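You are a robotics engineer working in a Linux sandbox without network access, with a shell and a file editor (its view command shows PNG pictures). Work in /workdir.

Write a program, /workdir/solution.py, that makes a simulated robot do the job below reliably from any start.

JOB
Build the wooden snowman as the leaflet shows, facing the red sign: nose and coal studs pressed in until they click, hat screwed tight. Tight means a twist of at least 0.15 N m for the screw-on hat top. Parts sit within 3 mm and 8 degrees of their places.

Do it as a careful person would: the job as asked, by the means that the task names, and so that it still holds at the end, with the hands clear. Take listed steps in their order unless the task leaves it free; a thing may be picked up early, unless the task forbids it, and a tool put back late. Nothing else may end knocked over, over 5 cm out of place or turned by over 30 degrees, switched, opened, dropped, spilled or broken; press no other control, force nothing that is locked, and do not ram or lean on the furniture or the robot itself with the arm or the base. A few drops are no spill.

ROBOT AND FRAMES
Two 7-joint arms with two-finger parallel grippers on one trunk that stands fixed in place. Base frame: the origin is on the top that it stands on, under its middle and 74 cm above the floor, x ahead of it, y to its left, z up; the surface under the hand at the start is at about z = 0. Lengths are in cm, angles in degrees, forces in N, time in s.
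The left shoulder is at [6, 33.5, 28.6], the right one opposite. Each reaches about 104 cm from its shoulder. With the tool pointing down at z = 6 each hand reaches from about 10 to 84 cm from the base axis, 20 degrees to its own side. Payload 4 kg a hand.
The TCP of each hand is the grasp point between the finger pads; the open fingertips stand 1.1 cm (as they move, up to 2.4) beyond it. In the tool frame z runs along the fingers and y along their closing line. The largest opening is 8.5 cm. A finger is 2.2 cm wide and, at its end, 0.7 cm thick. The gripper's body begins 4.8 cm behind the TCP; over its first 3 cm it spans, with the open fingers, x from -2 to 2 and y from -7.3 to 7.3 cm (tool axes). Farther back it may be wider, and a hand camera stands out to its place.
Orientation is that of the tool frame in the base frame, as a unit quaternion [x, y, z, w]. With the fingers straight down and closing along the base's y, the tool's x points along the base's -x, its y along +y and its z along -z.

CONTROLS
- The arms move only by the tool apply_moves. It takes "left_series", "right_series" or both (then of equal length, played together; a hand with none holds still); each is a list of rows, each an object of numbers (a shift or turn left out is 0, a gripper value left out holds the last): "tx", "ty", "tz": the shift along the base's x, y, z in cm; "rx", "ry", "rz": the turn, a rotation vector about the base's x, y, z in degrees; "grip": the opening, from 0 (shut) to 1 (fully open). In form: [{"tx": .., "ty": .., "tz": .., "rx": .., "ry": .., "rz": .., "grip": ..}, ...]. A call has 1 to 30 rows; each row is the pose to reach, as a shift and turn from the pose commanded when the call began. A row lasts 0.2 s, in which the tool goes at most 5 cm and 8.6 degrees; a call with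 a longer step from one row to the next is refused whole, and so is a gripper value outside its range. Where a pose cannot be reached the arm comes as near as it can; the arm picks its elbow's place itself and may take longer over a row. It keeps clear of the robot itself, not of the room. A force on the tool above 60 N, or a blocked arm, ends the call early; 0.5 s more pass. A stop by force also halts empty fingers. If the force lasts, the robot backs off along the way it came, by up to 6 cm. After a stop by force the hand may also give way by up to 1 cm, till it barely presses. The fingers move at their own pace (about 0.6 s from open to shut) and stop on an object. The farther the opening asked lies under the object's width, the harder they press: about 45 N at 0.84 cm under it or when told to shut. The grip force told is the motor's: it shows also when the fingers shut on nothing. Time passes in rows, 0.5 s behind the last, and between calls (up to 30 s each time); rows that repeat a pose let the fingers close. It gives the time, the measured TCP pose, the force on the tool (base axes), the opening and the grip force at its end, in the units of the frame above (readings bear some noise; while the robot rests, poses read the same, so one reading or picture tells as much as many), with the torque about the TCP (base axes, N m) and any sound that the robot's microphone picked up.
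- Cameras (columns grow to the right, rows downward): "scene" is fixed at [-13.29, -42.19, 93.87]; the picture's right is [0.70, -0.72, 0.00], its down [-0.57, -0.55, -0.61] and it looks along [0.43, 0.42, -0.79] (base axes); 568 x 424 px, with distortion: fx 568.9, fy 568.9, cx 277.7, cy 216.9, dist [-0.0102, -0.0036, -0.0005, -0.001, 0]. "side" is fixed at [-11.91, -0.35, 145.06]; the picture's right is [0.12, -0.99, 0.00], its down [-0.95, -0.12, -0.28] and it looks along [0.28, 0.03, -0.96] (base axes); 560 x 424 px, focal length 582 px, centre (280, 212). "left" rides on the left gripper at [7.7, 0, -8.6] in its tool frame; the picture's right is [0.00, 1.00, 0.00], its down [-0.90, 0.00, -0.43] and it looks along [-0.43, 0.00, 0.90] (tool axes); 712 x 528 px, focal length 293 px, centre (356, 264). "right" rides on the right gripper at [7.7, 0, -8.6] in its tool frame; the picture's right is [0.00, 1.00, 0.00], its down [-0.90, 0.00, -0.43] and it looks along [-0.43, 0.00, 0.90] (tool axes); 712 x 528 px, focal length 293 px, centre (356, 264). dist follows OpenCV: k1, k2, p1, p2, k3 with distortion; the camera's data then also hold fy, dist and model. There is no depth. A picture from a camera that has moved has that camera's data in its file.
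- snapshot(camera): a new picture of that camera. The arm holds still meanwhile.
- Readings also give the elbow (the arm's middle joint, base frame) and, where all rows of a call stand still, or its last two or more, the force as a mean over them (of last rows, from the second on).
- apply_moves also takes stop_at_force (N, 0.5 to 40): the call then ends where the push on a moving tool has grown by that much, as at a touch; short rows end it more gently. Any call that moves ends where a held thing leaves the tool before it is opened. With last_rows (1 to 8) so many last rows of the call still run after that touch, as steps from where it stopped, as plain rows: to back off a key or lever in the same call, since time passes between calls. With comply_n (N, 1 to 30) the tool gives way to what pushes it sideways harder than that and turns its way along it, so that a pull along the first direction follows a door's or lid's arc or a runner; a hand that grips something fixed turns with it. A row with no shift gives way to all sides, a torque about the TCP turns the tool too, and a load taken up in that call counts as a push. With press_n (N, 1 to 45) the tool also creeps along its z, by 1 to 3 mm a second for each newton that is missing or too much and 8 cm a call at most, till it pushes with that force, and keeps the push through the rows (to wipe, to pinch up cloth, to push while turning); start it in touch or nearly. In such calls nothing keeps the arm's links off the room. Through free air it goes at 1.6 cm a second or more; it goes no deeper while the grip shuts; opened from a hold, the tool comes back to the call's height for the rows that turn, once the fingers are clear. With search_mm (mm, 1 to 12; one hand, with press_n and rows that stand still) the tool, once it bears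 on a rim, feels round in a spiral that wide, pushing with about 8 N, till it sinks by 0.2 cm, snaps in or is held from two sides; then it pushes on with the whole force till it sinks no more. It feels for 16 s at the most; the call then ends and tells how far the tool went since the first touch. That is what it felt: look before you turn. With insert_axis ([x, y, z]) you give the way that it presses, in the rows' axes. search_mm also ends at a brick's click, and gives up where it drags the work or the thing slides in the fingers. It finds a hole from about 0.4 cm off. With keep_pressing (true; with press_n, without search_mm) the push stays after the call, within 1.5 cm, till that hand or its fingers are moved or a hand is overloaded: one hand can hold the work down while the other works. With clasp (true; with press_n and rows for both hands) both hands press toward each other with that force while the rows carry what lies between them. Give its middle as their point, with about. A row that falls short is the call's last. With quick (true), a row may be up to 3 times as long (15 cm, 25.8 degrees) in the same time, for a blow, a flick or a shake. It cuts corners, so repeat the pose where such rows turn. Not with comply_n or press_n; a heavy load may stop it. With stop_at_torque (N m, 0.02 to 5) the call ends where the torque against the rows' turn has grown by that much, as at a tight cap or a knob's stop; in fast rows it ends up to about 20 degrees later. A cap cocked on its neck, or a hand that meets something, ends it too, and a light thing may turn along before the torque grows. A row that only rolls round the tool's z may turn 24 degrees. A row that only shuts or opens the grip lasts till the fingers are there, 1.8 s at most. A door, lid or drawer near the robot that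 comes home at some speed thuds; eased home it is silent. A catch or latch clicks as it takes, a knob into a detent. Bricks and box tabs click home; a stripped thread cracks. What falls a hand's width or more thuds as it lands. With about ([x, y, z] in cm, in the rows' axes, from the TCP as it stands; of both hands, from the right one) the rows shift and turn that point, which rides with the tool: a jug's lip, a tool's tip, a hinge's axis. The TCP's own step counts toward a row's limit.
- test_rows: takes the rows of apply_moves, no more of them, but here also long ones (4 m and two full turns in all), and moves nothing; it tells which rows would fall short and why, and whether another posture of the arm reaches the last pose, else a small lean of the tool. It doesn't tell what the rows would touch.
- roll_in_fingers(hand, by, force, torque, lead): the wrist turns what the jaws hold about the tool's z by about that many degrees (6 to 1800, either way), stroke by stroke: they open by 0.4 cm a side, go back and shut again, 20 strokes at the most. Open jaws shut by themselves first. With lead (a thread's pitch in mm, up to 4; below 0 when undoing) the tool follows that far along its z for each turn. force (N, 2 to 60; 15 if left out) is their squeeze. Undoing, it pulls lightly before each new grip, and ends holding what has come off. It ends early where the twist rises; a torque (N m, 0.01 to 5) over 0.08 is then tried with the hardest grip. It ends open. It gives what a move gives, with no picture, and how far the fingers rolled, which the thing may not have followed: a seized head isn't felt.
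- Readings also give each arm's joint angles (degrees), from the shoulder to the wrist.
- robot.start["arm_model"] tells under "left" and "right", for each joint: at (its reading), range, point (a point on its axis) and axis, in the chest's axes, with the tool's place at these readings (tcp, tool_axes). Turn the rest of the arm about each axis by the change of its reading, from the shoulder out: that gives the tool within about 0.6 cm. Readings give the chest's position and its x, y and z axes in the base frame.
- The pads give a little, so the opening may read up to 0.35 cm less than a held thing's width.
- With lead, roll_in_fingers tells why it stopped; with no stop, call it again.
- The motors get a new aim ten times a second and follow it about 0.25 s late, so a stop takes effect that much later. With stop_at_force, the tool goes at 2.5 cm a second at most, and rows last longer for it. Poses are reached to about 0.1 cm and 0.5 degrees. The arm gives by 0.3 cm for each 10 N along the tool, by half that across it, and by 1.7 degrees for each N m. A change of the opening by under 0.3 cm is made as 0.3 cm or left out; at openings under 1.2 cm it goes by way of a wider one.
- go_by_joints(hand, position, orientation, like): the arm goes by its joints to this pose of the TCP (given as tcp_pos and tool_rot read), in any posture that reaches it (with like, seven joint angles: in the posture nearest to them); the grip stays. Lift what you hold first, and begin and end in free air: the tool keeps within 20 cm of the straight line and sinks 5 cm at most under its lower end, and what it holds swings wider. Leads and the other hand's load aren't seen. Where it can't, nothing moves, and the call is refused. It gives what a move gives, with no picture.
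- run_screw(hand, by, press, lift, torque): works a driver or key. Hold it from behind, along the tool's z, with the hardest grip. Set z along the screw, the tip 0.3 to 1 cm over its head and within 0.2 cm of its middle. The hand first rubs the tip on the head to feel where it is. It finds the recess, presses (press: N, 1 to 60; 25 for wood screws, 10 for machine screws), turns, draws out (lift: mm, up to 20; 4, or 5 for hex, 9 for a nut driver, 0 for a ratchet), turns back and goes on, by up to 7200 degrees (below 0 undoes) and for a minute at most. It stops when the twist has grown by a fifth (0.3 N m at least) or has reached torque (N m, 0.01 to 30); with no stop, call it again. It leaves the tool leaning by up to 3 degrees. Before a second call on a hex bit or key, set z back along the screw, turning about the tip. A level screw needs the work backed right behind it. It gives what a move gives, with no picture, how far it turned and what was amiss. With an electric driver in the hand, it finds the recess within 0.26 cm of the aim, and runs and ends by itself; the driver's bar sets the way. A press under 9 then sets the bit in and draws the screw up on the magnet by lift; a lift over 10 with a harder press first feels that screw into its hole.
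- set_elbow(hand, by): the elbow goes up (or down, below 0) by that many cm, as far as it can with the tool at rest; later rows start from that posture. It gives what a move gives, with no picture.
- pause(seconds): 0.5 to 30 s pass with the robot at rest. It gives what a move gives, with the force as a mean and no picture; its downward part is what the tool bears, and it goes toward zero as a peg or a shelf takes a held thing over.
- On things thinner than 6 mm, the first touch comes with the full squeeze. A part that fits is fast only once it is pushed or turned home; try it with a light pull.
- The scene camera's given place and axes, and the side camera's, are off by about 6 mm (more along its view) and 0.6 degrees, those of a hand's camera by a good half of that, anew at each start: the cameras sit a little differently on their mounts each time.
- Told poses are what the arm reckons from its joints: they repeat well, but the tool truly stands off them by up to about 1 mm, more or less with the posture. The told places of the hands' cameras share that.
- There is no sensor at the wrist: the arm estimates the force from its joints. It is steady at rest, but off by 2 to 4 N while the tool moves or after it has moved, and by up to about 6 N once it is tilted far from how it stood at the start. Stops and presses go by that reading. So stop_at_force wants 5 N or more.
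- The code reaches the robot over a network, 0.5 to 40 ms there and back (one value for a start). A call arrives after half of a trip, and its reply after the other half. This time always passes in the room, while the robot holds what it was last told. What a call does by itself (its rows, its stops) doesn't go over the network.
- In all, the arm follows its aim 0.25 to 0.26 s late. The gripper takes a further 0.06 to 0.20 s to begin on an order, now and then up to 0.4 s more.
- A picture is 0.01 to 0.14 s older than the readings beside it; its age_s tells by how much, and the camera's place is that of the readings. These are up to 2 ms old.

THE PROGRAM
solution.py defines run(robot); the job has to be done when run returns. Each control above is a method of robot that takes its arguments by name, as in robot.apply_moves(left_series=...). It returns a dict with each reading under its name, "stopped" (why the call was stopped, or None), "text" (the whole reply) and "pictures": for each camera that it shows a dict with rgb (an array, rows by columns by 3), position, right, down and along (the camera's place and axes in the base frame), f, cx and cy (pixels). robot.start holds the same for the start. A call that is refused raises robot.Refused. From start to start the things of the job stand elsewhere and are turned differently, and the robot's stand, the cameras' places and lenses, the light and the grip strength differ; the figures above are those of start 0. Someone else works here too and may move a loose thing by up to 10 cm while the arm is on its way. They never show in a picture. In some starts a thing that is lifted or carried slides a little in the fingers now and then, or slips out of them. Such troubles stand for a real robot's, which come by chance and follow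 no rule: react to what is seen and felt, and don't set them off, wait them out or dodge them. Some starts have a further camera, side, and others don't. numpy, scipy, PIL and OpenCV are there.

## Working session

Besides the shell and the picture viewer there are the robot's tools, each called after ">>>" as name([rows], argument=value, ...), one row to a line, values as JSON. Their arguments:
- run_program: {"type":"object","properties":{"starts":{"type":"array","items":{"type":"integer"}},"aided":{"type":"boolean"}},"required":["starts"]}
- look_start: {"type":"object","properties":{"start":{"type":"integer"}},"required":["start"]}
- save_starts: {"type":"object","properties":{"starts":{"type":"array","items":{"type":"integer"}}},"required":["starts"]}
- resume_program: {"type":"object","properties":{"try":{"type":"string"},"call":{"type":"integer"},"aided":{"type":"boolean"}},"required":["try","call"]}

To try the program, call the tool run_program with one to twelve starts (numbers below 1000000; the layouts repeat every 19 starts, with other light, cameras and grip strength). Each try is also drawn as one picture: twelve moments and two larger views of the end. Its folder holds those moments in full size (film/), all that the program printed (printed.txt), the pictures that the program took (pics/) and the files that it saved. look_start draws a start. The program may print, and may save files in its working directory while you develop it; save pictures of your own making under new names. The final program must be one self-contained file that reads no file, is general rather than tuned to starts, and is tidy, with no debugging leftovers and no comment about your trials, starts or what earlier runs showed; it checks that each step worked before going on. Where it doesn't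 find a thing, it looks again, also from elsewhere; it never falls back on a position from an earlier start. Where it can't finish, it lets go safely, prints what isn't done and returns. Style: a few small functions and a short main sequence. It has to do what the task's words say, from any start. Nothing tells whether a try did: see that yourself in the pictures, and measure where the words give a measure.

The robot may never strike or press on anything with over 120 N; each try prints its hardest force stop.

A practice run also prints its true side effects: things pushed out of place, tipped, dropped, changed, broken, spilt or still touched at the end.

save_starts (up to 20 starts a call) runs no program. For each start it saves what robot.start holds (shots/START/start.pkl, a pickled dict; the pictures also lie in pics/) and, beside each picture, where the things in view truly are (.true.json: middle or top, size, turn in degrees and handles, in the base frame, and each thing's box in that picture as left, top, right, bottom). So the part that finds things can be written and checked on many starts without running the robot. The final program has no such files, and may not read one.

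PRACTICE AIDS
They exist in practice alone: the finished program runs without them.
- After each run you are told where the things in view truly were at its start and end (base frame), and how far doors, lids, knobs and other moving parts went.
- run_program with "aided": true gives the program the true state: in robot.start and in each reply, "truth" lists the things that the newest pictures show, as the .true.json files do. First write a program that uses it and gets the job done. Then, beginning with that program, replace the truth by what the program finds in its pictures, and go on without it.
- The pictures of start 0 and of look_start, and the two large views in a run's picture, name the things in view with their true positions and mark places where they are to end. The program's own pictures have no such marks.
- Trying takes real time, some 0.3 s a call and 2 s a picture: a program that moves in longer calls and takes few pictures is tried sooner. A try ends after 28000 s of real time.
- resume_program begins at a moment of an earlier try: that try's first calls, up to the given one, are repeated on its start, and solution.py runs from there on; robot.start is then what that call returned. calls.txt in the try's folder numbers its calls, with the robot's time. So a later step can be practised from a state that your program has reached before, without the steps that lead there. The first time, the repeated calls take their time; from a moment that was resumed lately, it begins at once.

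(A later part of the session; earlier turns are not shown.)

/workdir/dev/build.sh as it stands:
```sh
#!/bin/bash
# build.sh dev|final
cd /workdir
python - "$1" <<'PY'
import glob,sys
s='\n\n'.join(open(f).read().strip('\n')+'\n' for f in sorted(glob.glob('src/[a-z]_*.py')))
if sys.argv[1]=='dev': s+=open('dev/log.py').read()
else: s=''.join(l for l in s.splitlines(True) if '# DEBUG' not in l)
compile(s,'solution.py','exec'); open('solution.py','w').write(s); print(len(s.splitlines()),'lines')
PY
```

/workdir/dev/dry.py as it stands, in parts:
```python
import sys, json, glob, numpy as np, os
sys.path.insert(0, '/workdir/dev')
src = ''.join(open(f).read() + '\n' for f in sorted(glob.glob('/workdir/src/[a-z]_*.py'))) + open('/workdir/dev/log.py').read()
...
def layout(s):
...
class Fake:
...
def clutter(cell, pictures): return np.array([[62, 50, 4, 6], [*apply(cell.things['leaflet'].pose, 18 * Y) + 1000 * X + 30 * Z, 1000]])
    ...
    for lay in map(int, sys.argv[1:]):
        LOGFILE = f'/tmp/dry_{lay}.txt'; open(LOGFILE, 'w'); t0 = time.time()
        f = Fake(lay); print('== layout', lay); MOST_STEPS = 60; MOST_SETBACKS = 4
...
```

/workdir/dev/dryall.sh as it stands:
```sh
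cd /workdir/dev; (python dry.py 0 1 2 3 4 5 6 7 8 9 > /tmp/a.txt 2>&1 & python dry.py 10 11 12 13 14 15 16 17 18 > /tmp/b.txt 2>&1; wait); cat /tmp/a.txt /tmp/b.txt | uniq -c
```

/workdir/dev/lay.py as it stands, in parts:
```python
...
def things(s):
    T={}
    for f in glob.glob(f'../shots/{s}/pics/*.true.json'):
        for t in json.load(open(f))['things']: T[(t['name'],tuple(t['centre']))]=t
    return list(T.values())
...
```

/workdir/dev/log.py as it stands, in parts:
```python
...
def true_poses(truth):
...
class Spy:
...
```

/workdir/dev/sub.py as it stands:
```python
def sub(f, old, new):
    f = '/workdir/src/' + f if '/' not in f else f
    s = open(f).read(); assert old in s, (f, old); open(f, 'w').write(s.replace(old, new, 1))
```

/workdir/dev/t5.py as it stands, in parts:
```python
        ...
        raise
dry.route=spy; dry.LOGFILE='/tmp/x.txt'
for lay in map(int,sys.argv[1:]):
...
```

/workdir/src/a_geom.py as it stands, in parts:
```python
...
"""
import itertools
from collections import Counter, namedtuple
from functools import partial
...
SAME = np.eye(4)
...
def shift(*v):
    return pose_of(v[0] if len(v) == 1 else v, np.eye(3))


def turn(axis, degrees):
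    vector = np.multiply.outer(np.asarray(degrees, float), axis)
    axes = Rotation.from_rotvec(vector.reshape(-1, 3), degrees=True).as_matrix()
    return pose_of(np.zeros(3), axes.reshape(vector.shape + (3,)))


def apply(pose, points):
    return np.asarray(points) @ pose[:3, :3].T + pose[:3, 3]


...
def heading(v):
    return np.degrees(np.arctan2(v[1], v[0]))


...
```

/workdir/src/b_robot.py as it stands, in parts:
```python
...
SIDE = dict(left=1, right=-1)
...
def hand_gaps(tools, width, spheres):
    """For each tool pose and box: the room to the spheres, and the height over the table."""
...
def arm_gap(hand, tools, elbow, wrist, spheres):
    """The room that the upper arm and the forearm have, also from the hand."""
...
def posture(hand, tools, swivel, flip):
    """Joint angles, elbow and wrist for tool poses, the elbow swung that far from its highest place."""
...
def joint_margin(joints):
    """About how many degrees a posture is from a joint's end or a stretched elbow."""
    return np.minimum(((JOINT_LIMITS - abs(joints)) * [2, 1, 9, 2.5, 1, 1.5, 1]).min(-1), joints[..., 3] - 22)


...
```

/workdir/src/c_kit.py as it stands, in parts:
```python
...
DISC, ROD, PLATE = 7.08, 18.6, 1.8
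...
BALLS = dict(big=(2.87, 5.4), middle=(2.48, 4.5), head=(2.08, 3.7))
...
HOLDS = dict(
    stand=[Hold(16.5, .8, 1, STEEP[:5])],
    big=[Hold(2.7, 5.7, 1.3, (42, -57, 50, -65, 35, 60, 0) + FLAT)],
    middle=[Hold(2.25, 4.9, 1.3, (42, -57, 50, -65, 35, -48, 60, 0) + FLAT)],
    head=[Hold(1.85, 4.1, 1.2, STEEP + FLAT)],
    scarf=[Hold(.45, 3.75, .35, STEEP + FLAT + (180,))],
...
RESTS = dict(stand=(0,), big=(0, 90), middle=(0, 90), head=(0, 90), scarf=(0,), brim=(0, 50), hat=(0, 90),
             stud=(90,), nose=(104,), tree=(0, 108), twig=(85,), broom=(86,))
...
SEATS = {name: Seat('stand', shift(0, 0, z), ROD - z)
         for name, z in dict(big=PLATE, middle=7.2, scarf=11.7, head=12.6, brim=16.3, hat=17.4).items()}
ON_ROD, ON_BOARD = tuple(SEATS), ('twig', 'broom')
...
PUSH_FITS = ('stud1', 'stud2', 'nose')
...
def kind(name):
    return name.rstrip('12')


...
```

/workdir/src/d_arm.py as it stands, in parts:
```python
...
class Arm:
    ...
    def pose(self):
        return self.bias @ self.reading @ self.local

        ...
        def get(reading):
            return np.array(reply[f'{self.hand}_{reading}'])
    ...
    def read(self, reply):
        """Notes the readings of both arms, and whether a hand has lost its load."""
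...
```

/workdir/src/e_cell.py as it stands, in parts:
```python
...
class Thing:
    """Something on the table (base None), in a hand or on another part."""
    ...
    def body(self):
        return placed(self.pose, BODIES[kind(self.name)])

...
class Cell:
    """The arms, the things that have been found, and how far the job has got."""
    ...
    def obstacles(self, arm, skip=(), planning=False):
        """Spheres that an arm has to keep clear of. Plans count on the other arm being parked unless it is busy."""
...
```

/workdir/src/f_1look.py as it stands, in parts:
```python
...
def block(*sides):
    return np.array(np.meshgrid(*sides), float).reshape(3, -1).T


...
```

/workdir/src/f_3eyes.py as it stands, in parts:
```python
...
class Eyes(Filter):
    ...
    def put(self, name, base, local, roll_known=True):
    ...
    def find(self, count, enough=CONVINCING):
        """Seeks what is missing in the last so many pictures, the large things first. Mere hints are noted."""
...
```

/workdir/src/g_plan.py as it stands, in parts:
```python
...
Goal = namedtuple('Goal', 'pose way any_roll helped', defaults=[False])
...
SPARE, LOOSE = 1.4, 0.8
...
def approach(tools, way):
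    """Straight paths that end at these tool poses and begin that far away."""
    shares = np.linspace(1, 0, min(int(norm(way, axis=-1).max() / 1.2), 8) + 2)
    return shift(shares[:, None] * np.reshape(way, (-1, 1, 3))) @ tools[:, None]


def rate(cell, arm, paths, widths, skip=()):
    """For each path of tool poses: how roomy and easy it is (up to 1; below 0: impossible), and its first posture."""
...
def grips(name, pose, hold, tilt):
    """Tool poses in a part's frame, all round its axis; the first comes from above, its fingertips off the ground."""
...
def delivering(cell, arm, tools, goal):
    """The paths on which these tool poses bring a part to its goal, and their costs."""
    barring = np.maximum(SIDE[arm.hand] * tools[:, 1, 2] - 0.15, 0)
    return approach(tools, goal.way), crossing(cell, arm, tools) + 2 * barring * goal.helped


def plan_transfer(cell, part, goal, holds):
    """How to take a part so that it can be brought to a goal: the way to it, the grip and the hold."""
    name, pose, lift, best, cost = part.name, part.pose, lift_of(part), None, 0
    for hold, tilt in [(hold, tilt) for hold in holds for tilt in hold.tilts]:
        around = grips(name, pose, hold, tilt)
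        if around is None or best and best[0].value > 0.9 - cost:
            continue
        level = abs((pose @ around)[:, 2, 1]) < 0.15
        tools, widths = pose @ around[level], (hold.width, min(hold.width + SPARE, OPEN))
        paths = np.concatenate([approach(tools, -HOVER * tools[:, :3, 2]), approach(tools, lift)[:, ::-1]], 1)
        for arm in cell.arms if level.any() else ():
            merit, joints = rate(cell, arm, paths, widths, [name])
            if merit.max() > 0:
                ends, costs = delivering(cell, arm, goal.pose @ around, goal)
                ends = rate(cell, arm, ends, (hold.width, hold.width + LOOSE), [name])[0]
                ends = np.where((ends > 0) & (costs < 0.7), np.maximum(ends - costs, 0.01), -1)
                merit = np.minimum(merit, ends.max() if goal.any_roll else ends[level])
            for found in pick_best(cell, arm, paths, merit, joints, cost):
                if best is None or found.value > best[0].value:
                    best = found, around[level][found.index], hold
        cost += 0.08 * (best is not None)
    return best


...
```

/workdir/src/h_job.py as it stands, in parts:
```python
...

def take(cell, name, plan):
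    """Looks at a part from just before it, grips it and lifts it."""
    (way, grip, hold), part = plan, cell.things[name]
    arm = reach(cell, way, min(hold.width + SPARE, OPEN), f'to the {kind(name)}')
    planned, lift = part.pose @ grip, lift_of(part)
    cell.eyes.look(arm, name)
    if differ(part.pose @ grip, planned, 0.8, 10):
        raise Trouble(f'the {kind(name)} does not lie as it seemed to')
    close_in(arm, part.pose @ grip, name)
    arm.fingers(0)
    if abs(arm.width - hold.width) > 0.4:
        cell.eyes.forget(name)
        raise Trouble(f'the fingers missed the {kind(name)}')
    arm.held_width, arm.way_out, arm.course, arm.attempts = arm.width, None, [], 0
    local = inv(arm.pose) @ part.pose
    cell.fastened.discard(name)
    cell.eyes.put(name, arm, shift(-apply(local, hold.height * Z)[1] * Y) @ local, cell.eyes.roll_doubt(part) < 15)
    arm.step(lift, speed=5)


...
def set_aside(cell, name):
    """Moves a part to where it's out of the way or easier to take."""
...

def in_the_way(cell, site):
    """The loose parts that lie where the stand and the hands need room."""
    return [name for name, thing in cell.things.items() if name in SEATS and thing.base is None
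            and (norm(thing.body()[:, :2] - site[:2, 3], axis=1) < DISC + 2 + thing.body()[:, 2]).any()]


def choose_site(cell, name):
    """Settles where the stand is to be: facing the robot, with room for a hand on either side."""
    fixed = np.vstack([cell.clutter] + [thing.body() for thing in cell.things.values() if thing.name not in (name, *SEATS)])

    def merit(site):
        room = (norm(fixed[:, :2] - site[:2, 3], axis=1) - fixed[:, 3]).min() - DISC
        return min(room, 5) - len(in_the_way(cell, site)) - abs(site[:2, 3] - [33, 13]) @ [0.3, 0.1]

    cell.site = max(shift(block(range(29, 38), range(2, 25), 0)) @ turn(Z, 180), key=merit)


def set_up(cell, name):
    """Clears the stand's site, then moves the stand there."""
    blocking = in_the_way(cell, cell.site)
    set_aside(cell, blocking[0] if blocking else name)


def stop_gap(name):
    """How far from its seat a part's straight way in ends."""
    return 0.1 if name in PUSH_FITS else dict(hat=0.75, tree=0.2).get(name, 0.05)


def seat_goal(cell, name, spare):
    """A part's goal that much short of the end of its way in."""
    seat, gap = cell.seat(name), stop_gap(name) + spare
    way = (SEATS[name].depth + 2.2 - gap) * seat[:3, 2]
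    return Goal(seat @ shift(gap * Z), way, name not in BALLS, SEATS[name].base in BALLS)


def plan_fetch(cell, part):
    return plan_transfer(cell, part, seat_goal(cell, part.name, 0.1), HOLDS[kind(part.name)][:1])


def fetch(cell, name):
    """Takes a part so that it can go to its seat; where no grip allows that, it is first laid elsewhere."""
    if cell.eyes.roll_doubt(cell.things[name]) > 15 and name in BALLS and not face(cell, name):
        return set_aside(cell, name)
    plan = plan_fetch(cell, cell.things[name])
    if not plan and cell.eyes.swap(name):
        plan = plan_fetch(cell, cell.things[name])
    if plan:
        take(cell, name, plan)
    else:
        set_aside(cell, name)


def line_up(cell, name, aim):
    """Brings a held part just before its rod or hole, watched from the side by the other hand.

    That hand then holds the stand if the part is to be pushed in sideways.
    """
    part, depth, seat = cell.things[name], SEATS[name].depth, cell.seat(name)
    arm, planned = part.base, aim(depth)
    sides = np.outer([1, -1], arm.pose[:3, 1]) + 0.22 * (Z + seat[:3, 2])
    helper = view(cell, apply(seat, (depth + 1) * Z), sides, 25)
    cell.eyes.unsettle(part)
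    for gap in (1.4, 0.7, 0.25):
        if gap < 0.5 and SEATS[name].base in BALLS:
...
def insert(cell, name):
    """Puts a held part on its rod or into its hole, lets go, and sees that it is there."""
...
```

```bash
cat /tmp/a.txt /tmp/b.txt | uniq -c; ls -lt /tmp/dry_*.txt | head -3
```

```text
      1 == layout 0
      1 the snowman is built
      1    sim 1193 cpu 37 aside {'big': 1, 'hat': 1, 'nose': 2, 'stand': 1} unreach 0 trees 0 pics 150 high ['scarf29']
      1 == layout 1
      1 nose: the nose could not be gripped as it lay
      1 the snowman is built
      1    sim 1156 cpu 46 aside {'stand': 1, 'nose': 1} unreach 0 trees 4 pics 145 high []
      1 == layout 2
      1 not done: stud1, stud2, nose, broom, tree, twig1, twig2
      1    sim 1837 cpu 99 aside {'stand': 1, 'stud1': 41} unreach 0 trees 0 pics 151 high []
      1 == layout 3
      1 the snowman is built
      1    sim 1044 cpu 44 aside {'head': 1, 'stand': 1} unreach 0 trees 4 pics 144 high ['stud233']
      1 == layout 4
      1 the snowman is built
      1    sim 1116 cpu 40 aside {'stud1': 1, 'stand': 1} unreach 0 trees 2 pics 144 high ['tree46']
      1 == layout 5
      1 not done: stud1, stud2, nose, broom, tree, twig1, twig2
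      1    sim 1786 cpu 107 aside {'tree': 1, 'stand': 1, 'stud1': 40} unreach 0 trees 1 pics 151 high ['scarf43']
      1 == layout 6
      1 the snowman is built
      1    sim 1206 cpu 40 aside {'tree': 1, 'stud1': 1, 'stud2': 2, 'stand': 1} unreach 0 trees 3 pics 150 high ['brim29', 'hat30']
      1 == layout 7
      1 the snowman is built
      1    sim 1106 cpu 35 aside {'scarf': 1, 'tree': 1, 'stand': 1} unreach 0 trees 1 pics 146 high ['brim29', 'hat29']
      1 == layout 8
      1 the snowman is built
      1    sim 1245 cpu 69 aside {'head': 1, 'stand': 1, 'stud1': 1, 'stud2': 1} unreach 0 trees 6 pics 148 high ['stud229', 'broom29']
      1 == layout 9
      1 the snowman is built
      1    sim 996 cpu 36 aside {'stand': 1} unreach 0 trees 2 pics 142 high ['tree40']
-rw-r--r-- 1 agent agent  56918 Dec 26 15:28 /tmp/dry_18.txt
-rw-r--r-- 1 agent agent  67507 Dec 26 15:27 /tmp/dry_9.txt
-rw-r--r-- 1 agent agent  80398 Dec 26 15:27 /tmp/dry_17.txt
```

```bash
sleep 30; cat /tmp/b.txt | uniq -c; grep -v '^\[[0-9]*\] [0-9]*s' /tmp/dry_2.txt | grep -v snap | grep -A30 -m1 'fetch stud1' | cut -c1-170; grep -v '^\[[0-9]*\] [0-9]*s' /tmp/dry_5.txt | grep -v snap | grep -A12 -m1 'fetch stud1' | cut -c1-170
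```

```text
      1 == layout 10
      1 not done: stud1, stud2, nose, broom, tree, twig1, twig2
      1    sim 1796 cpu 102 aside {'stand': 1, 'stud1': 41} unreach 0 trees 2 pics 151 high []
      1 == layout 11
      1 the snowman is built
      1    sim 1079 cpu 34 aside {'brim': 1, 'stand': 1} unreach 0 trees 1 pics 144 high ['nose36']
      1 == layout 12
      1 not done: stud1, stud2, nose, broom, tree, twig1, twig2
      1    sim 1759 cpu 118 aside {'big': 1, 'stand': 1, 'stud1': 40} unreach 0 trees 1 pics 151 high ['hat30']
      1 == layout 13
      1 the snowman is built
      1    sim 1075 cpu 34 aside {'big': 1, 'stand': 1} unreach 0 trees 2 pics 144 high ['hat29']
      1 == layout 14
      2 stud2: the stud could not be gripped as it lay
      1 the snowman is built
      1    sim 1203 cpu 61 aside {'big': 1, 'head': 1, 'stand': 1, 'stud2': 2} unreach 0 trees 7 pics 152 high ['nose30']
      1 == layout 15
      1 not done: stud1, stud2, nose, broom, tree, twig1, twig2
      1    sim 1650 cpu 100 aside {'stand': 1, 'stud1': 41} unreach 0 trees 0 pics 151 high []
      1 == layout 16
      1 the snowman is built
      1    sim 1112 cpu 46 aside {'stand': 1} unreach 0 trees 4 pics 142 high ['brim29', 'nose50', 'tree36']
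      1 == layout 17
      1 the snowman is built
      1    sim 1165 cpu 52 aside {'tree': 1, 'stand': 1} unreach 0 trees 3 pics 144 high ['brim29', 'hat29', 'stud146']
      1 == layout 18
      1 stud2: the stud could not be gripped as it lay
      1 the snowman is built
      1    sim 1110 cpu 58 aside {'stand': 1, 'stud2': 1} unreach 0 trees 3 pics 145 high ['brim29', 'hat30', 'broom40']
>> fetch stud1
   plan stud1 [ 17.05 -19.07   0.7 ] [30.88  8.    4.5 ] None 0.1s
   plan stud1 [42.75 -2.07  0.7 ] [30.88  8.    4.5 ] None 0.2s
>> set_aside stud1
   plan stud1 [26.05 -6.96  0.75] [30.88  8.    4.5 ] None 0.2s
   plan stud1 [ 22.72 -14.18   0.75] [30.88  8.    4.5 ] None 0.2s
   plan stud1 [ 22.91 -32.04   0.75] [30.88  8.    4.5 ] None 0.1s
   plan stud1 [ 23.77 -25.06   0.75] [30.88  8.    4.5 ] None 0.1s
   plan stud1 [14.49 16.27  1.1 ] [30.88  8.    4.5 ] None 0.1s
   plan stud1 [23.81 25.03  1.1 ] [30.88  8.    4.5 ] None 0.1s
   plan stud1 [ 26.83 -19.39   1.6 ] [30.88  8.    4.5 ] None 0.2s
   plan stud1 [25.7  -9.07  1.6 ] [30.88  8.    4.5 ] None 0.2s
   plan stud1 [42.75 -2.07  0.7 ] [26.05 -6.96  0.75] ('right', 0.89, 'h', 2.3, 'tilt 90', 'cam', 'high') 0.1s
>> take stud1
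   way to the stud right 0.89 z [-0. -0. -1.] x [ 0.95 -0.33  0.  ]
>> put_down stud1
   way to put the stud down right 0.88 z [-0.  0. -1.] x [-0.46 -0.89  0.  ]
LOADED 6 stud1 4 0.0s
   way to look there right 0.88 z [ 0. -0. -1.] x [-0.97  0.26 -0.  ]
>> fetch stud1
   plan stud1 [26.05 -6.96  0.7 ] [30.88  8.    4.5 ] None 0.2s
   plan stud1 [ 17.05 -19.07   0.7 ] [30.88  8.    4.5 ] None 0.1s
>> set_aside stud1
   plan stud1 [ 26.05 -15.95   0.75] [30.88  8.    4.5 ] None 0.1s
   plan stud1 [ 21.03 -16.08   0.75] [30.88  8.    4.5 ] None 0.1s
   plan stud1 [ 15.28 -12.81   0.75] [30.88  8.    4.5 ] None 0.1s
   plan stud1 [ 13.7  -18.     0.75] [30.88  8.    4.5 ] None 0.1s
   plan stud1 [ 20.56 -28.69   1.1 ] [30.88  8.    4.5 ] None 0.1s
   plan stud1 [ 26.86 -34.35   1.1 ] [30.88  8.    4.5 ] None 0.1s
   plan stud1 [ 24.18 -24.85   1.6 ] [30.88  8.    4.5 ] None 0.1s
   plan stud1 [ 25.78 -32.16   1.6 ] [30.88  8.    4.5 ] None 0.1s
>> fetch stud1
   plan stud1 [ 33.17 -45.22   0.7 ] [30.88  8.    4.5 ] None 0.1s
   plan stud1 [ 21.63 -19.24   0.7 ] [30.88  8.    4.5 ] None 0.1s
>> set_aside stud1
   plan stud1 [ 24.25 -14.51   0.75] [30.88  8.    4.5 ] None 0.1s
   plan stud1 [18.29 -8.19  0.75] [30.88  8.    4.5 ] None 0.2s
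   plan stud1 [22.72 -6.81  0.75] [30.88  8.    4.5 ] None 0.2s
   plan stud1 [ 16.87 -14.13   0.75] [30.88  8.    4.5 ] None 0.1s
   plan stud1 [ 15.9 -14.3   1.1] [30.88  8.    4.5 ] None 0.2s
   plan stud1 [25.8  -9.66  1.1 ] [30.88  8.    4.5 ] None 0.2s
   plan stud1 [35.49 -7.25  1.6 ] [30.88  8.    4.5 ] None 0.2s
   plan stud1 [ 20.28 -31.09   1.6 ] [30.88  8.    4.5 ] None 0.1s
   plan stud1 [ 21.63 -19.24   0.7 ] [ 24.25 -14.51   0.75] ('left', 0.68, 'h', 2.3, 'tilt 90', 'cam', 'high') 0.1s
```

```bash
cd /workdir/dev; cat > /tmp/m.py <<'EOF'
import sys; sys.path.insert(0,'/workdir/dev')
from dry import *
import dry
dry.LOGFILE='/tmp/x.txt'
for lay in range(19):
    P={n:T for n,T,t in true_poses(layout(lay))}
    print(lay,'board',P['board'][:2,3],'%.0f'%heading(P['board'][:,0]),'leaf',P['leaflet'][:2,3],'stand',P['stand'][:2,3], [l.split(']')[-2].split('[')[-1] for l in open(f'/tmp/dry_{lay}.txt') if 'plan stand' in l][:1])
f=Fake(2); cell=Cell(Spy(f)); cell.eyes.find(1); cell.clutter=clutter(cell,None)
for n in list(cell.things):
    if n not in ('stand','leaflet'): del cell.things[n]
cell.things['leaflet'].local=shift(8,0,0)@cell.things['leaflet'].local; cell.clutter=clutter(cell,None)
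for n in ON_ROD: cell.eyes.put(n,cell.things['stand'],SEATS[n].pose)
around=grips('stud1',shift(0,0,.7)@turn(Y,90),HOLDS['stud'][0],-90)
for x in (29,32,35,38,41):
    out=[]
    for y in (-14,-10,-6,-2,2,6,10,14,18,22):
        cell.things['stand'].local=shift(x,y,0)@turn(Z,180)
        g=seat_goal(cell,'stud1',.1); r=[]
        for arm in cell.arms:
            tools=g.pose@around; m=rate(cell,arm,approach(tools,g.way),(1.4,2.2))[0]
            own=SIDE[arm.hand]*tools[:,1,2]<0
            r.append('%2d/%2d'%(max(m[own].max()*100,0),max(m[~own].max()*100,0)))
        out.append(' '.join(r))
    print(x,' | '.join(out))
EOF
OMP_NUM_THREADS=1 python /tmp/m.py
```

```text
0 board [ 37.9 -18. ] -88 leaf [47.86  5.84] stand [15.4 -8.4] ['33.   13.    0.05']
1 board [ 33.  -16.3] -89 leaf [44.76  6.69] stand [30.7  9.4] ['32.   13.    0.05']
2 board [ 38.1 -19.9] -92 leaf [51.95 10.57] stand [30.7  1.5] ['33.    8.    0.05']
3 board [39.3 -8.8] -99 leaf [49.79  9.66] stand [19.6  0.6] ['32.   14.    0.05']
4 board [ 26.46 -14.82] -94 leaf [46.65  8.93] stand [23. 13.] ['31.   13.    0.05']
5 board [ 34.61 -26.49] -95 leaf [45.89  1.16] stand [21.4 -6.1] ['33.    8.    0.05']
6 board [31.12 -3.6 ] -88 leaf [47.35 12.  ] stand [ 6.8 16.1] ['33.   20.    0.05']
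7 board [ 35.97 -19.55] -105 leaf [48.25  8.27] stand [18.6  2.2] ['33.   14.    0.05']
8 board [ 33.6 -11.8] -82 leaf [45.36 13.89] stand [13.6 10.9] ['32.   22.    0.05']
9 board [ 42.  -17.8] -90 leaf [51.45  4.37] stand [33.   7.2] ['33.   13.    0.05']
10 board [ 32.1 -14.1] -94 leaf [43.3  19.81] stand [26.9 13.1] ['29.   14.    0.05']
11 board [ 39.1 -13.5] -93 leaf [51.26  9.86] stand [22.6 11.4] ['33.   21.    0.05']
12 board [ 42.1 -25.1] -88 leaf [51.07 -0.23] stand [23.6 -4.3] ['33.    7.    0.05']
13 board [37.7 -6.7] -94 leaf [49.46 12.69] stand [23.3 14. ] ['33.   17.    0.05']
14 board [ 33.2 -24.4] -84 leaf [45.02 11.08] stand [26.3 -1.4] ['33.   13.    0.05']
15 board [ 39.6 -31.6] -89 leaf [50.75 -2.73] stand [34.2 -4.1] ['33.    3.    0.05']
16 board [ 35.9 -17.3] -92 leaf [46.87  3.69] stand [34.7  8.3] ['33.   10.    0.05']
17 board [ 36.2 -15.4] -88 leaf [47.25 13.5 ] stand [17.6 12.3] ['29.   15.    0.05']
18 board [ 34.7 -12.5] -91 leaf [47.97 15.17] stand [24.8 15.2] ['33.   13.    0.05']
29  0/ 0  0/60 |  0/ 0  0/59 |  0/ 0  0/59 |  0/27  0/50 |  0/52  0/24 |  0/62  0/ 0 |  0/62  0/ 0 |  0/62  0/ 0 |  0/62 46/ 0 |  0/62 57/ 0
32 35/ 0  0/60 |  0/ 0  0/59 |  0/ 0  0/59 |  0/23  0/47 |  0/49  0/20 |  0/62  0/ 0 |  0/62  0/ 0 |  0/62 37/ 0 |  0/62 59/ 0 | 29/62 59/ 0
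35 55/ 0  0/60 | 33/ 0  0/59 |  0/ 0  0/59 |  0/17  0/43 |  0/45  0/17 |  0/62  0/ 0 |  0/62 35/ 0 |  0/62 56/ 0 | 28/62 59/ 0 | 49/62 59/ 0
38 58/ 0 38/60 | 56/ 0 27/59 | 40/ 0 23/57 | 29/ 0 24/39 | 23/41 30/ 0 | 22/60 42/ 0 | 27/62 58/ 0 | 37/62 60/ 0 | 51/62 60/ 0 | 58/62 59/ 0
41 58/ 0 59/59 | 58/ 0 53/59 | 58/ 0 49/57 | 55/ 0 50/34 | 49/36 56/ 0 | 48/60 60/ 0 | 52/62 60/ 0 | 58/62 60/ 0 | 58/63 60/ 0 | 58/63 60/ 0
```

```bash
cd /workdir/dev; cat > /tmp/m.py <<'EOF'
import sys; sys.path.insert(0,'/workdir/dev')
from dry import *
import dry
dry.LOGFILE='/tmp/x.txt'
f=Fake(2); cell=Cell(Spy(f)); cell.eyes.find(1); cell.clutter=clutter(cell,None)
for n in list(cell.things):
    if n not in ('stand','leaflet'): del cell.things[n]
cell.things['leaflet'].local=shift(8,0,0)@cell.things['leaflet'].local; cell.clutter=clutter(cell,None)
for n in ON_ROD: cell.eyes.put(n,cell.things['stand'],SEATS[n].pose)
around=grips('stud1',shift(0,0,.7)@turn(Y,90),HOLDS['stud'][0],-90)
arm=cell.arms[1]
for yaw in (180,190,200,210):
  print('yaw',yaw)
  for x in (27,29,32,35):
    out=[]
    for y in (2,6,10,14,18,22):
        cell.things['stand'].local=shift(x,y,0)@turn(Z,yaw)
        g=seat_goal(cell,'stud1',.1); r=[]
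        tools=g.pose@around; m=rate(cell,arm,approach(tools,g.way),(1.4,2.2))[0]
        own=SIDE[arm.hand]*tools[:,1,2]<0
        out.append('%2d'%(max(m[own].max()*100,0)))
    print(x,' | '.join(out))
cell.things['stand'].local=shift(33,8,0)@turn(Z,180)
g=seat_goal(cell,'stud1',.1); tools=g.pose@around
i=np.argmin(norm(tools[:,:3,2]-[0,.7,-.7],axis=1)); T=shift(g.way)@tools[i]; print(T)
for sw in (-90,-60,-30,0,30,60,90):
    q,e,w=posture('right',T,sw,False); print(sw,q.round(),e,w,joint_margin(q),arm_gap('right',T[None],e[None],w[None],cell.obstacles(arm,planning=True)))
EOF
OMP_NUM_THREADS=1 python /tmp/m.py
```

```text
yaw 180
27  0 |  0 |  0 |  0 | 37 | 55
29  0 |  0 |  0 |  0 | 46 | 57
32  0 |  0 |  0 | 37 | 59 | 59
35  0 |  0 | 35 | 56 | 59 | 59
yaw 190
27  0 |  0 |  0 | 32 | 57 | 59
29  0 |  0 | 24 | 45 | 59 | 59
32 20 | 31 | 47 | 60 | 60 | 60
35 46 | 56 | 60 | 60 | 60 | 60
yaw 200
27 22 | 33 | 48 | 60 | 60 | 60
29 39 | 49 | 60 | 60 | 60 | 60
32 60 | 60 | 60 | 61 | 60 | 60
35 60 | 60 | 61 | 61 | 61 | 61
yaw 210
27 60 | 60 | 61 | 61 | 61 | 61
29 60 | 61 | 61 | 61 | 61 | 61
32 61 | 61 | 61 | 61 | 61 | 61
35 61 | 61 | 61 | 61 | 61 | 61
[[-1.    0.    0.   25.63]
 [ 0.    0.71  0.71  6.66]
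 [ 0.    0.71 -0.71  5.84]
 [ 0.    0.    0.    1.  ]]
-90 [  90.   91.   89.  141. -124.  123. -139.] [ 5.8   9.09 27.71] [ 25.63 -15.26  27.76] -9.493932933156685 [1.54]
-60 [  86.   69.   68.  141. -120.   98. -122.] [ 8.99  6.31 43.38] [ 25.63 -15.26  27.76] 9.754547276195922 [6.99]
-30 [  71.   51.   40.  141. -123.   72. -107.] [16.96 -1.96 54.85] [ 25.63 -15.26  27.76] 9.754547276195922 [16.27]
0 [  42.   44.   -0.  141. -135.   48.  -85.] [ 27.57 -13.5   59.05] [ 25.63 -15.26  27.76] 9.754547276195922 [18.79]
30 [  14.   51.  -40.  141. -169.   33.  -44.] [ 37.98 -25.23  54.85] [ 25.63 -15.26  27.76] 6.356257773896203 [18.79]
60 [ -1.  69. -68. 141. 148.  39.   6.] [ 45.41 -33.99  43.38] [ 25.63 -15.26  27.76] 9.754547276195922 [18.79]
90 [ -6.  91. -89. 141. 127.  60.  35.] [ 47.86 -37.44  27.71] [ 25.63 -15.26  27.76] 8.783353255460383 [15.71]
```

```bash
cd /workdir; cat > /tmp/e.py <<'EOF'
import sys; sys.path.insert(0,'dev')
from sub import sub
sub('h_job.py', "@ turn(Z, 180), key=merit)", "@ turn(Z, 200), key=merit)")
sub('h_job.py', "facing the robot, with room", "facing the robot's right, with room")
EOF
python /tmp/e.py; export OMP_NUM_THREADS=1; time bash dev/dryall.sh
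```

```text
      1 == layout 0
      1 not done: stud1, stud2, nose, broom, tree, twig1, twig2
      1    sim 1836 cpu 107 aside {'big': 1, 'hat': 1, 'nose': 1, 'stand': 1, 'stud1': 38} unreach 0 trees 0 pics 151 high ['hat29']
      1 == layout 1
      1 nose: the nose could not be gripped as it lay
      1 the snowman is built
      1    sim 1150 cpu 59 aside {'stand': 1, 'nose': 2} unreach 0 trees 11 pics 147 high ['head29', 'tree29']
      1 == layout 2
      1 the snowman is built
      1    sim 1099 cpu 41 aside {'stand': 1, 'stud2': 1, 'nose': 1} unreach 0 trees 4 pics 146 high ['head29', 'tree29']
      1 == layout 3
      1 the snowman is built
      1    sim 1127 cpu 45 aside {'head': 1, 'stand': 1, 'stud2': 1} unreach 0 trees 2 pics 146 high ['brim30', 'tree43']
      1 == layout 4
      1 the snowman is built
      1    sim 1156 cpu 39 aside {'stud1': 1, 'stand': 1, 'stud2': 1} unreach 0 trees 4 pics 146 high ['scarf29']
      1 == layout 5
      1 the snowman is built
      1    sim 1137 cpu 41 aside {'tree': 1, 'stand': 1, 'stud2': 1, 'nose': 1} unreach 0 trees 4 pics 148 high []
      1 == layout 6
      1 the snowman is built
      1    sim 1253 cpu 50 aside {'tree': 1, 'stud1': 2, 'stud2': 2, 'stand': 1} unreach 0 trees 4 pics 152 high []
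      1 == layout 7
      1 the snowman is built
      1    sim 1087 cpu 39 aside {'scarf': 1, 'tree': 1, 'stand': 1} unreach 0 trees 4 pics 146 high ['scarf29']
      1 == layout 8
      1 the snowman is built
      1    sim 1193 cpu 47 aside {'head': 1, 'stand': 1, 'stud1': 1, 'stud2': 1} unreach 0 trees 7 pics 148 high []
      1 == layout 9
      1 the snowman is built
      1    sim 1032 cpu 29 aside {'stand': 1} unreach 0 trees 2 pics 142 high ['brim29', 'hat29', 'stud129']
      1 == layout 10
      1 the snowman is built
      1    sim 1071 cpu 43 aside {'stand': 1} unreach 0 trees 6 pics 142 high []
      1 == layout 11
      1 the snowman is built
      1    sim 1090 cpu 35 aside {'brim': 1, 'stand': 1} unreach 0 trees 1 pics 144 high ['brim29', 'nose46']
      1 == layout 12
      1 the snowman is built
      1    sim 1082 cpu 42 aside {'big': 1, 'stand': 1, 'nose': 1} unreach 0 trees 4 pics 146 high []
      1 == layout 13
      1 the snowman is built
      1    sim 1116 cpu 38 aside {'big': 1, 'stand': 1} unreach 0 trees 3 pics 144 high ['head29', 'hat29']
      1 == layout 14
      1 stud2: the stud could not be gripped as it lay
      1 not done: nose, broom, tree, twig1, twig2
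      1    sim 1738 cpu 127 aside {'big': 1, 'head': 1, 'stand': 1, 'stud2': 2, 'nose': 30} unreach 0 trees 5 pics 160 high ['big33', 'hat29']
      1 == layout 15
      1 the snowman is built
      1    sim 1001 cpu 30 aside {'stand': 1} unreach 0 trees 1 pics 142 high []
      1 == layout 16
      1 the snowman is built
      1    sim 1118 cpu 38 aside {'stand': 1, 'nose': 1} unreach 0 trees 3 pics 144 high []
      1 == layout 17
      1 the snowman is built
      1    sim 1136 cpu 48 aside {'tree': 1, 'stand': 1} unreach 0 trees 2 pics 144 high ['head29', 'tree37']
      1 == layout 18
      1 stud2: the stud could not be gripped as it lay
      1 the snowman is built
      1    sim 1093 cpu 42 aside {'stand': 1, 'stud2': 1} unreach 0 trees 1 pics 145 high ['brim29', 'hat30']
real	8m16.507s
user	15m23.326s
sys	0m8.011s
```

```bash
cd /workdir; grep -v '^\[[0-9]*\] [0-9]*s' /tmp/dry_0.txt | grep -v snap | grep -A12 -m1 'fetch stud1' | cut -c1-170; grep -v '^\[[0-9]*\] [0-9]*s' /tmp/dry_14.txt | grep -v snap | grep -A12 -m1 'fetch nose' | cut -c1-170; cat > /tmp/m.py <<'EOF'
import sys; sys.path.insert(0,'/workdir/dev')
from dry import *
import dry
dry.LOGFILE='/tmp/x.txt'
for lay,name,site in ((0,'stud1',(33,13)),(14,'nose',(33,13))):
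    f=Fake(lay); cell=Cell(Spy(f)); cell.eyes.find(1); cell.clutter=clutter(cell,None)
    for n in ON_ROD: cell.eyes.put(n,cell.things['stand'],SEATS[n].pose)
    cell.things['stand'].local=shift(*site,0)@turn(Z,200)
    h=HOLDS[kind(name)][0]
    around=grips(name,shift(0,0,.7)@turn(Y,RESTS[kind(name)][0]),h,h.tilts[0]); g=seat_goal(cell,name,.1); tools=g.pose@around
    for arm in cell.arms:
        p,c=delivering(cell,arm,tools,g); m=rate(cell,arm,p,(1.4,2.2),[name])[0]
        print(lay,arm.hand,[(tools[i,:3,2].round(1).tolist(),round(m[i],2),round(c[i],2)) for i in np.flatnonzero(m>0)])
    for n,t in cell.things.items():
        i=np.argmin(norm(tools[:,:3,2]-apply(turn(Z,20),[0,.7,-.7]),axis=1)); print(n,t.pose[:3,3], hand_gaps(tools[i:i+1],2.2,t.body())[0].min().round(2))
EOF
OMP_NUM_THREADS=1 python /tmp/m.py
```

```text
>> fetch stud1
   plan stud1 [36.55 -2.9   0.7 ] [31.01 12.27  4.5 ] None 0.2s
   plan stud1 [ 45.73 -33.2    0.7 ] [31.01 12.27  4.5 ] None 0.1s
>> set_aside stud1
   plan stud1 [ 23.65 -13.6    0.75] [31.01 12.27  4.5 ] None 0.2s
   plan stud1 [ 24.29 -17.84   0.75] [31.01 12.27  4.5 ] None 0.1s
   plan stud1 [ 25.2  -35.29   0.75] [31.01 12.27  4.5 ] None 0.1s
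   plan stud1 [ 26.89 -28.31   0.75] [31.01 12.27  4.5 ] None 0.1s
   plan stud1 [ 21.96 -17.3    1.1 ] [31.01 12.27  4.5 ] None 0.2s
   plan stud1 [ 33.29 -36.18   1.1 ] [31.01 12.27  4.5 ] None 0.2s
   plan stud1 [20.49 -7.74  1.6 ] [31.01 12.27  4.5 ] None 0.2s
   plan stud1 [15.29 -6.81  1.6 ] [31.01 12.27  4.5 ] None 0.2s
   plan stud1 [ 45.73 -33.2    0.7 ] [ 23.65 -13.6    0.75] ('right', 0.5, 'h', 2.3, 'tilt 90', 'cam', 'high') 0.1s
>> fetch nose
   plan nose [12.51 -7.83  1.04] [31.84 12.58 14.45] None 0.1s
>> set_aside nose
   plan nose [24.92 -3.72  1.11] [31.84 12.58 14.45] None 0.2s
   plan nose [27.31 -3.83  1.11] [31.84 12.58 14.45] None 0.2s
   plan nose [ 19.8  -11.13   1.11] [31.84 12.58 14.45] None 0.2s
   plan nose [18.11 -3.9   1.11] [31.84 12.58 14.45] None 0.2s
   plan nose [17.28  1.49  1.46] [31.84 12.58 14.45] None 0.2s
   plan nose [ 21.14 -11.2    1.46] [31.84 12.58 14.45] None 0.3s
   plan nose [18.22 -0.54  1.96] [31.84 12.58 14.45] None 0.3s
   plan nose [ 15.02 -20.06   1.96] [31.84 12.58 14.45] None 0.2s
   plan nose [12.51 -7.83  1.04] [24.92 -3.72  1.11] ('left', 0.41, 'h', 2.35, 'tilt 104', 'cam', 'low') 0.2s
>> take nose
0 left []
0 right []
stand [33. 13.  0.] 0.89
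big [33.  13.   1.8] 0.63
middle [33.  13.   7.2] 0.12
head [33.  13.  12.6] 0.48
scarf [33.  13.  11.7] 0.55
brim [33.  13.  16.3] 1.37
twig1 [40.3 -9.9  0.4] 3.0
twig2 [ 40.5 -14.9   0.4] 3.0
tree [30.2 -2.5  0. ] 2.32
broom [ 41.  -25.9   0.4] 3.0
hat [33.  13.  17.4] 2.98
nose [39.28 15.56  1.04] 3.0
stud1 [36.55 -2.9   0.7 ] 3.0
stud2 [ 45.73 -33.2    0.7 ] 3.0
board [ 37.9 -18.    0. ] 3.0
leaflet [47.86  5.84  0.  ] 3.0
14 left []
14 right []
stand [33. 13.  0.] 0.75
big [33.  13.   1.8] 3.0
middle [33.  13.   7.2] 1.79
head [33.  13.  12.6] 0.54
scarf [33.  13.  11.7] 0.96
brim [33.  13.  16.3] -0.21
twig1 [ 35.2 -16.2   0.4] 3.0
twig2 [ 35.7 -21.2   0.4] 3.0
tree [ 46.3 -34.5   0. ] 3.0
broom [ 36.9 -32.1   0.4] 3.0
hat [33.  13.  17.4] -0.43
nose [12.51 -7.83  1.04] 3.0
stud1 [ 10.45 -18.51   0.7 ] 3.0
stud2 [ 22.38 -11.87   0.7 ] 3.0
leaflet [45.02 11.08  0.  ] 3.0
board [ 33.2 -24.4   0. ] 3.0
```

```bash
cd /workdir; cat > /tmp/m.py <<'EOF'
import sys; sys.path.insert(0,'/workdir/dev')
from dry import *
import dry
dry.LOGFILE='/tmp/x.txt'
f=Fake(2); cell=Cell(Spy(f)); cell.eyes.find(1)
for n in list(cell.things):
    if n not in ('stand','leaflet'): del cell.things[n]
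cell.things['leaflet'].local=shift(8,0,0)@cell.things['leaflet'].local; cell.clutter=clutter(cell,None)
for n in ON_ROD: cell.eyes.put(n,cell.things['stand'],SEATS[n].pose)
for name in PUSH_FITS:
  h=HOLDS[kind(name)][0]
  for tilt in h.tilts:
    around=grips(name,shift(0,0,.7)@turn(Y,RESTS[kind(name)][0]),h,tilt)
    for site,yaw in (((33,13),200),((33,13),215),((29,14),200),((29,14),215),((33,3),200),((33,3),215),((33,22),200)):
        cell.things['stand'].local=shift(*site,0)@turn(Z,yaw)
        g=seat_goal(cell,name,.1); tools=g.pose@around
        for arm in cell.arms:
            p,c=delivering(cell,arm,tools,g); m=rate(cell,arm,p,(h.width,h.width+.8),[name])[0]
            L=[('%d'%np.degrees(np.arcsin(-tools[i,2,2])),'%.2f'%m[i]) for i in np.flatnonzero((m>0)&(c<.7))]
            if L: print(name,tilt,site,yaw,arm.hand,*[':'.join(l) for l in L])
  cell.eyes.put(name,cell.things[SEATS[name].base],SEATS[name].pose)
EOF
OMP_NUM_THREADS=1 python /tmp/m.py
```

```text
stud1 -90 (33, 13) 200 right 30:0.61
stud1 -90 (33, 13) 215 right 30:0.62
stud1 -90 (29, 14) 200 right 30:0.61
stud1 -90 (29, 14) 215 right 30:0.62
stud1 -90 (33, 3) 200 right 30:0.61
stud1 -90 (33, 3) 215 right 30:0.62
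stud1 -90 (33, 22) 200 right 30:0.61
stud1 90 (33, 13) 200 right 30:0.59
stud1 90 (33, 13) 215 right 30:0.60
stud1 90 (29, 14) 200 right 30:0.59
stud1 90 (29, 14) 215 right 30:0.60
stud1 90 (33, 3) 200 right 30:0.59
stud1 90 (33, 3) 215 right 30:0.60
stud1 90 (33, 22) 200 right 30:0.59
stud2 -90 (33, 13) 200 right 0:0.73 7:0.79 14:0.72 22:0.67
stud2 -90 (33, 13) 215 right 0:0.74 7:0.80 14:0.73 22:0.68
stud2 -90 (29, 14) 200 right 0:0.73 7:0.79 14:0.72 22:0.67
stud2 -90 (29, 14) 215 right 0:0.74 7:0.80 14:0.73 22:0.67
stud2 -90 (33, 3) 200 right 0:0.73 7:0.79 14:0.72 22:0.66
stud2 -90 (33, 3) 215 right 0:0.74 7:0.80 14:0.73 22:0.67
stud2 -90 (33, 22) 200 left 0:0.48
stud2 -90 (33, 22) 200 right 0:0.74 7:0.80 14:0.72 22:0.67
stud2 90 (33, 13) 200 right 0:0.72 7:0.78 14:0.71 22:0.65
stud2 90 (33, 13) 215 right 0:0.72 7:0.78 14:0.72 22:0.66
stud2 90 (29, 14) 200 right 0:0.71 7:0.77 14:0.70 22:0.65
stud2 90 (29, 14) 215 right 0:0.72 7:0.78 14:0.71 22:0.66
stud2 90 (33, 3) 200 right 0:0.71 7:0.77 14:0.70 22:0.65
stud2 90 (33, 3) 215 right 0:0.72 7:0.78 14:0.71 22:0.66
stud2 90 (33, 22) 200 left 0:0.50
stud2 90 (33, 22) 200 right 0:0.72 7:0.78 14:0.71 22:0.65
nose -104 (33, 13) 200 right 0:0.58 7:0.53
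nose -104 (33, 13) 215 right 0:0.57 7:0.54
nose -104 (29, 14) 200 right 0:0.58 7:0.53
nose -104 (29, 14) 215 right 0:0.58 7:0.54
nose -104 (33, 3) 200 right 0:0.57 7:0.53
nose -104 (33, 3) 215 right 0:0.56 7:0.53
nose -104 (33, 22) 200 left 7:0.32 0:0.54
nose -104 (33, 22) 200 right 0:0.58 7:0.53
nose 104 (33, 13) 200 right 0:0.56 7:0.51
nose 104 (33, 13) 215 right 0:0.55 7:0.52
nose 104 (29, 14) 200 right 0:0.56 7:0.51
nose 104 (29, 14) 215 right 0:0.56 7:0.52
nose 104 (33, 3) 200 right 0:0.56 7:0.51
nose 104 (33, 3) 215 right 0:0.55 7:0.52
nose 104 (33, 22) 200 left 7:0.34 0:0.56
nose 104 (33, 22) 200 right 0:0.56 7:0.52
```

```bash
cd /workdir; cat > /tmp/e.py <<'EOF'
import sys; sys.path.insert(0,'dev')
from sub import sub
s=open('src/h_job.py').read()
a=s.index('def in_the_way'); b=s.index('def set_up')
s=s[:a]+'''def stop_gap(name):
    """How far from its seat a part's straight way in ends."""
    return 0.1 if name in PUSH_FITS else dict(hat=0.75, tree=0.2).get(name, 0.05)


def seat_goal(cell, name, spare):
    """A part's goal that much short of the end of its way in."""
    seat, gap = cell.seat(name), stop_gap(name) + spare
    way = (SEATS[name].depth + 2.2 - gap) * seat[:3, 2]
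    return Goal(seat @ shift(gap * Z), way, name not in BALLS, SEATS[name].base in BALLS)


def plan_fetch(cell, part):
    return plan_transfer(cell, part, seat_goal(cell, part.name, 0.1), HOLDS[kind(part.name)][:1])


def is_accessible(cell, name, skip):
    """Whether a hand has room at a part's seat once these things are gone."""
    hold, goal, pose = HOLDS[kind(name)][0], seat_goal(cell, name, 0.1), turn(Y, RESTS[kind(name)][0])
    arounds = [around for tilt in hold.tilts if (around := grips(name, pose, hold, tilt)) is not None]
    return any(delivery_merit(cell, arm, around, goal, hold, skip).max() > 0.3 for around in arounds for arm in cell.arms)


def loose_parts(cell, place):
    """The parts that lie loose, and how far they are from a place, the nearest first."""
    gaps = {name: (norm(thing.body()[:, :2] - place[:2], axis=1) - thing.body()[:, 3]).min()
            for name, thing in cell.things.items() if name in SEATS and thing.base is None}
    return dict(sorted(gaps.items(), key=lambda item: item[1]))


def in_the_way(cell, site):
    """The loose parts that lie where the stand and the fingers need room; a tall one needs more."""
    return [name for name, gap in loose_parts(cell, site[:3, 3]).items()
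            if gap < DISC + 1 + cell.things[name].body()[:, 2].max()]


def choose_site(cell, name):
    """Settles where the stand is to be: turned a little to the right arm, with room for a hand on either side."""
    trial, stand = copy.copy(cell), Thing(name, None, SAME)
    trial.things = {each: thing for each, thing in cell.things.items() if each not in (name, *SEATS)}
    fixed = np.vstack([cell.clutter] + [thing.body() for thing in trial.things.values()])
    trial.things.update({each: Thing(each, stand, SEATS[each].pose) for each in ON_ROD}, stand=stand)

    def merit(site):
        room = (norm(fixed[:, :2] - site[:2, 3], axis=1) - fixed[:, 3]).min() - DISC
        return min(room, 5) - len(in_the_way(cell, site)) - abs(site[:2, 3] - [32, 14]) @ [0.3, 0.1]

    sites = sorted(shift(block(range(26, 38), range(2, 25), 0)), key=merit, reverse=True)
    for site, yaw in itertools.product(sites, (200, 190, 210)):
        cell.site = stand.local = site @ turn(Z, yaw)
        if all(is_accessible(trial, each, ()) for each in PUSH_FITS):
            return
    cell.site = sites[0] @ turn(Z, 200)


'''+s[b:]
a=s.index('def stop_gap', s.index('def set_up')); b=s.index('def fetch')
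s=s[:a]+'''def hindrance(cell, name):
    """The part that has to be moved before one can be fetched: a loose one that bars its seat, else that part itself."""
    loose = [name] + [each for each in loose_parts(cell, cell.site[:3, 3]) if each != name]
    return next((each for count, each in enumerate(loose, 1) if is_accessible(cell, name, loose[:count])), name)


'''+s[b:]
open('src/h_job.py','w').write(s)
sub('h_job.py','''        take(cell, name, plan)
    else:
        set_aside(cell, name)
''','''        return take(cell, name, plan)
    cell.setbacks[name] += 1
    set_aside(cell, hindrance(cell, name))
''')
sub('a_geom.py','import itertools\n','import copy\nimport itertools\n')
sub('g_plan.py','''                ends, costs = delivering(cell, arm, goal.pose @ around, goal)
                ends = rate(cell, arm, ends, (hold.width, hold.width + LOOSE), [name])[0]
                ends = np.where((ends > 0) & (costs < 0.7), np.maximum(ends - costs, 0.01), -1)
''','''                ends = delivery_merit(cell, arm, around, goal, hold, [name])
''')
sub('g_plan.py','''def plan_transfer(''','''def delivery_merit(cell, arm, around, goal, hold, skip):
    """How well an arm can bring a part to its goal with each of these grips; below 0: not at all."""
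    paths, costs = delivering(cell, arm, goal.pose @ around, goal)
    merit = rate(cell, arm, paths, (hold.width, hold.width + LOOSE), skip)[0]
    return np.where((merit > 0) & (costs < 0.7), np.maximum(merit - costs, 0.01), -1)


def plan_transfer(''')
EOF
python /tmp/e.py; export OMP_NUM_THREADS=1; cd dev; (python dry.py 0 10 17 > /tmp/a.txt 2>&1 & python dry.py 14 1 6 > /tmp/b.txt 2>&1; wait); cat /tmp/a.txt /tmp/b.txt | uniq -c; grep -h 'plan stand' /tmp/dry_{0,10,17,14,1,6}.txt
```

```text
      1 == layout 0
      1 the snowman is built
      1    sim 1111 cpu 43 aside {'big': 1, 'hat': 1, 'stand': 1} unreach 0 trees 5 pics 146 high ['head29', 'tree47']
      1 == layout 10
      1 stud2: the stud could not be gripped as it lay
      1 the snowman is built
      1    sim 1074 cpu 45 aside {'stand': 1, 'stud2': 1} unreach 0 trees 5 pics 145 high ['tree30']
      1 == layout 17
      1 stud2: the stud could not be gripped as it lay
      1 the snowman is built
      1    sim 1187 cpu 44 aside {'nose': 1, 'tree': 1, 'stand': 1, 'stud2': 1} unreach 0 trees 4 pics 149 high ['head29', 'hat29', 'stud241']
      1 == layout 14
      1 stud2: the stud could not be gripped as it lay
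      1 the snowman is built
      1    sim 1169 cpu 52 aside {'head': 1, 'big': 1, 'stand': 1, 'stud2': 1} unreach 0 trees 6 pics 149 high ['head30', 'hat29', 'tree39']
      1 == layout 1
      1 nose: the nose could not be gripped as it lay
      1 the snowman is built
      1    sim 1129 cpu 41 aside {'stand': 1, 'nose': 1} unreach 0 trees 5 pics 145 high []
      1 == layout 6
      1 the snowman is built
      1    sim 1178 cpu 33 aside {'stud1': 1, 'tree': 1, 'stud2': 2, 'stand': 1} unreach 0 trees 3 pics 150 high ['brim29', 'hat30']
   plan stand [15.4 -8.4  0. ] [30.   14.    0.05] ('left', 0.82, 'h', 16.5, 'tilt 0', 'cam', 'low') 0.8s
   plan stand [26.9 13.1  0. ] [29.   13.    0.05] ('left', 0.9, 'h', 16.5, 'tilt 0', 'cam', 'low') 0.4s
   plan stand [17.6 12.3  0. ] [32.    8.    0.05] ('left', 0.88, 'h', 16.5, 'tilt 0', 'cam', 'low') 0.4s
   plan stand [26.3 -1.4  0. ] [32.   14.    0.05] ('left', 0.92, 'h', 16.5, 'tilt 0', 'cam', 'low') 0.4s
   plan stand [30.7  9.4  0. ] [32.   14.    0.05] ('left', 0.9, 'h', 16.5, 'tilt 0', 'cam', 'low') 0.4s
   plan stand [ 6.8 16.1  0. ] [32.   19.    0.05] ('left', 0.77, 'h', 16.5, 'tilt 20', 'cam', 'high') 0.8s
```

```bash
cd /workdir; dev/build.sh dev
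```

```text
1968 lines
```

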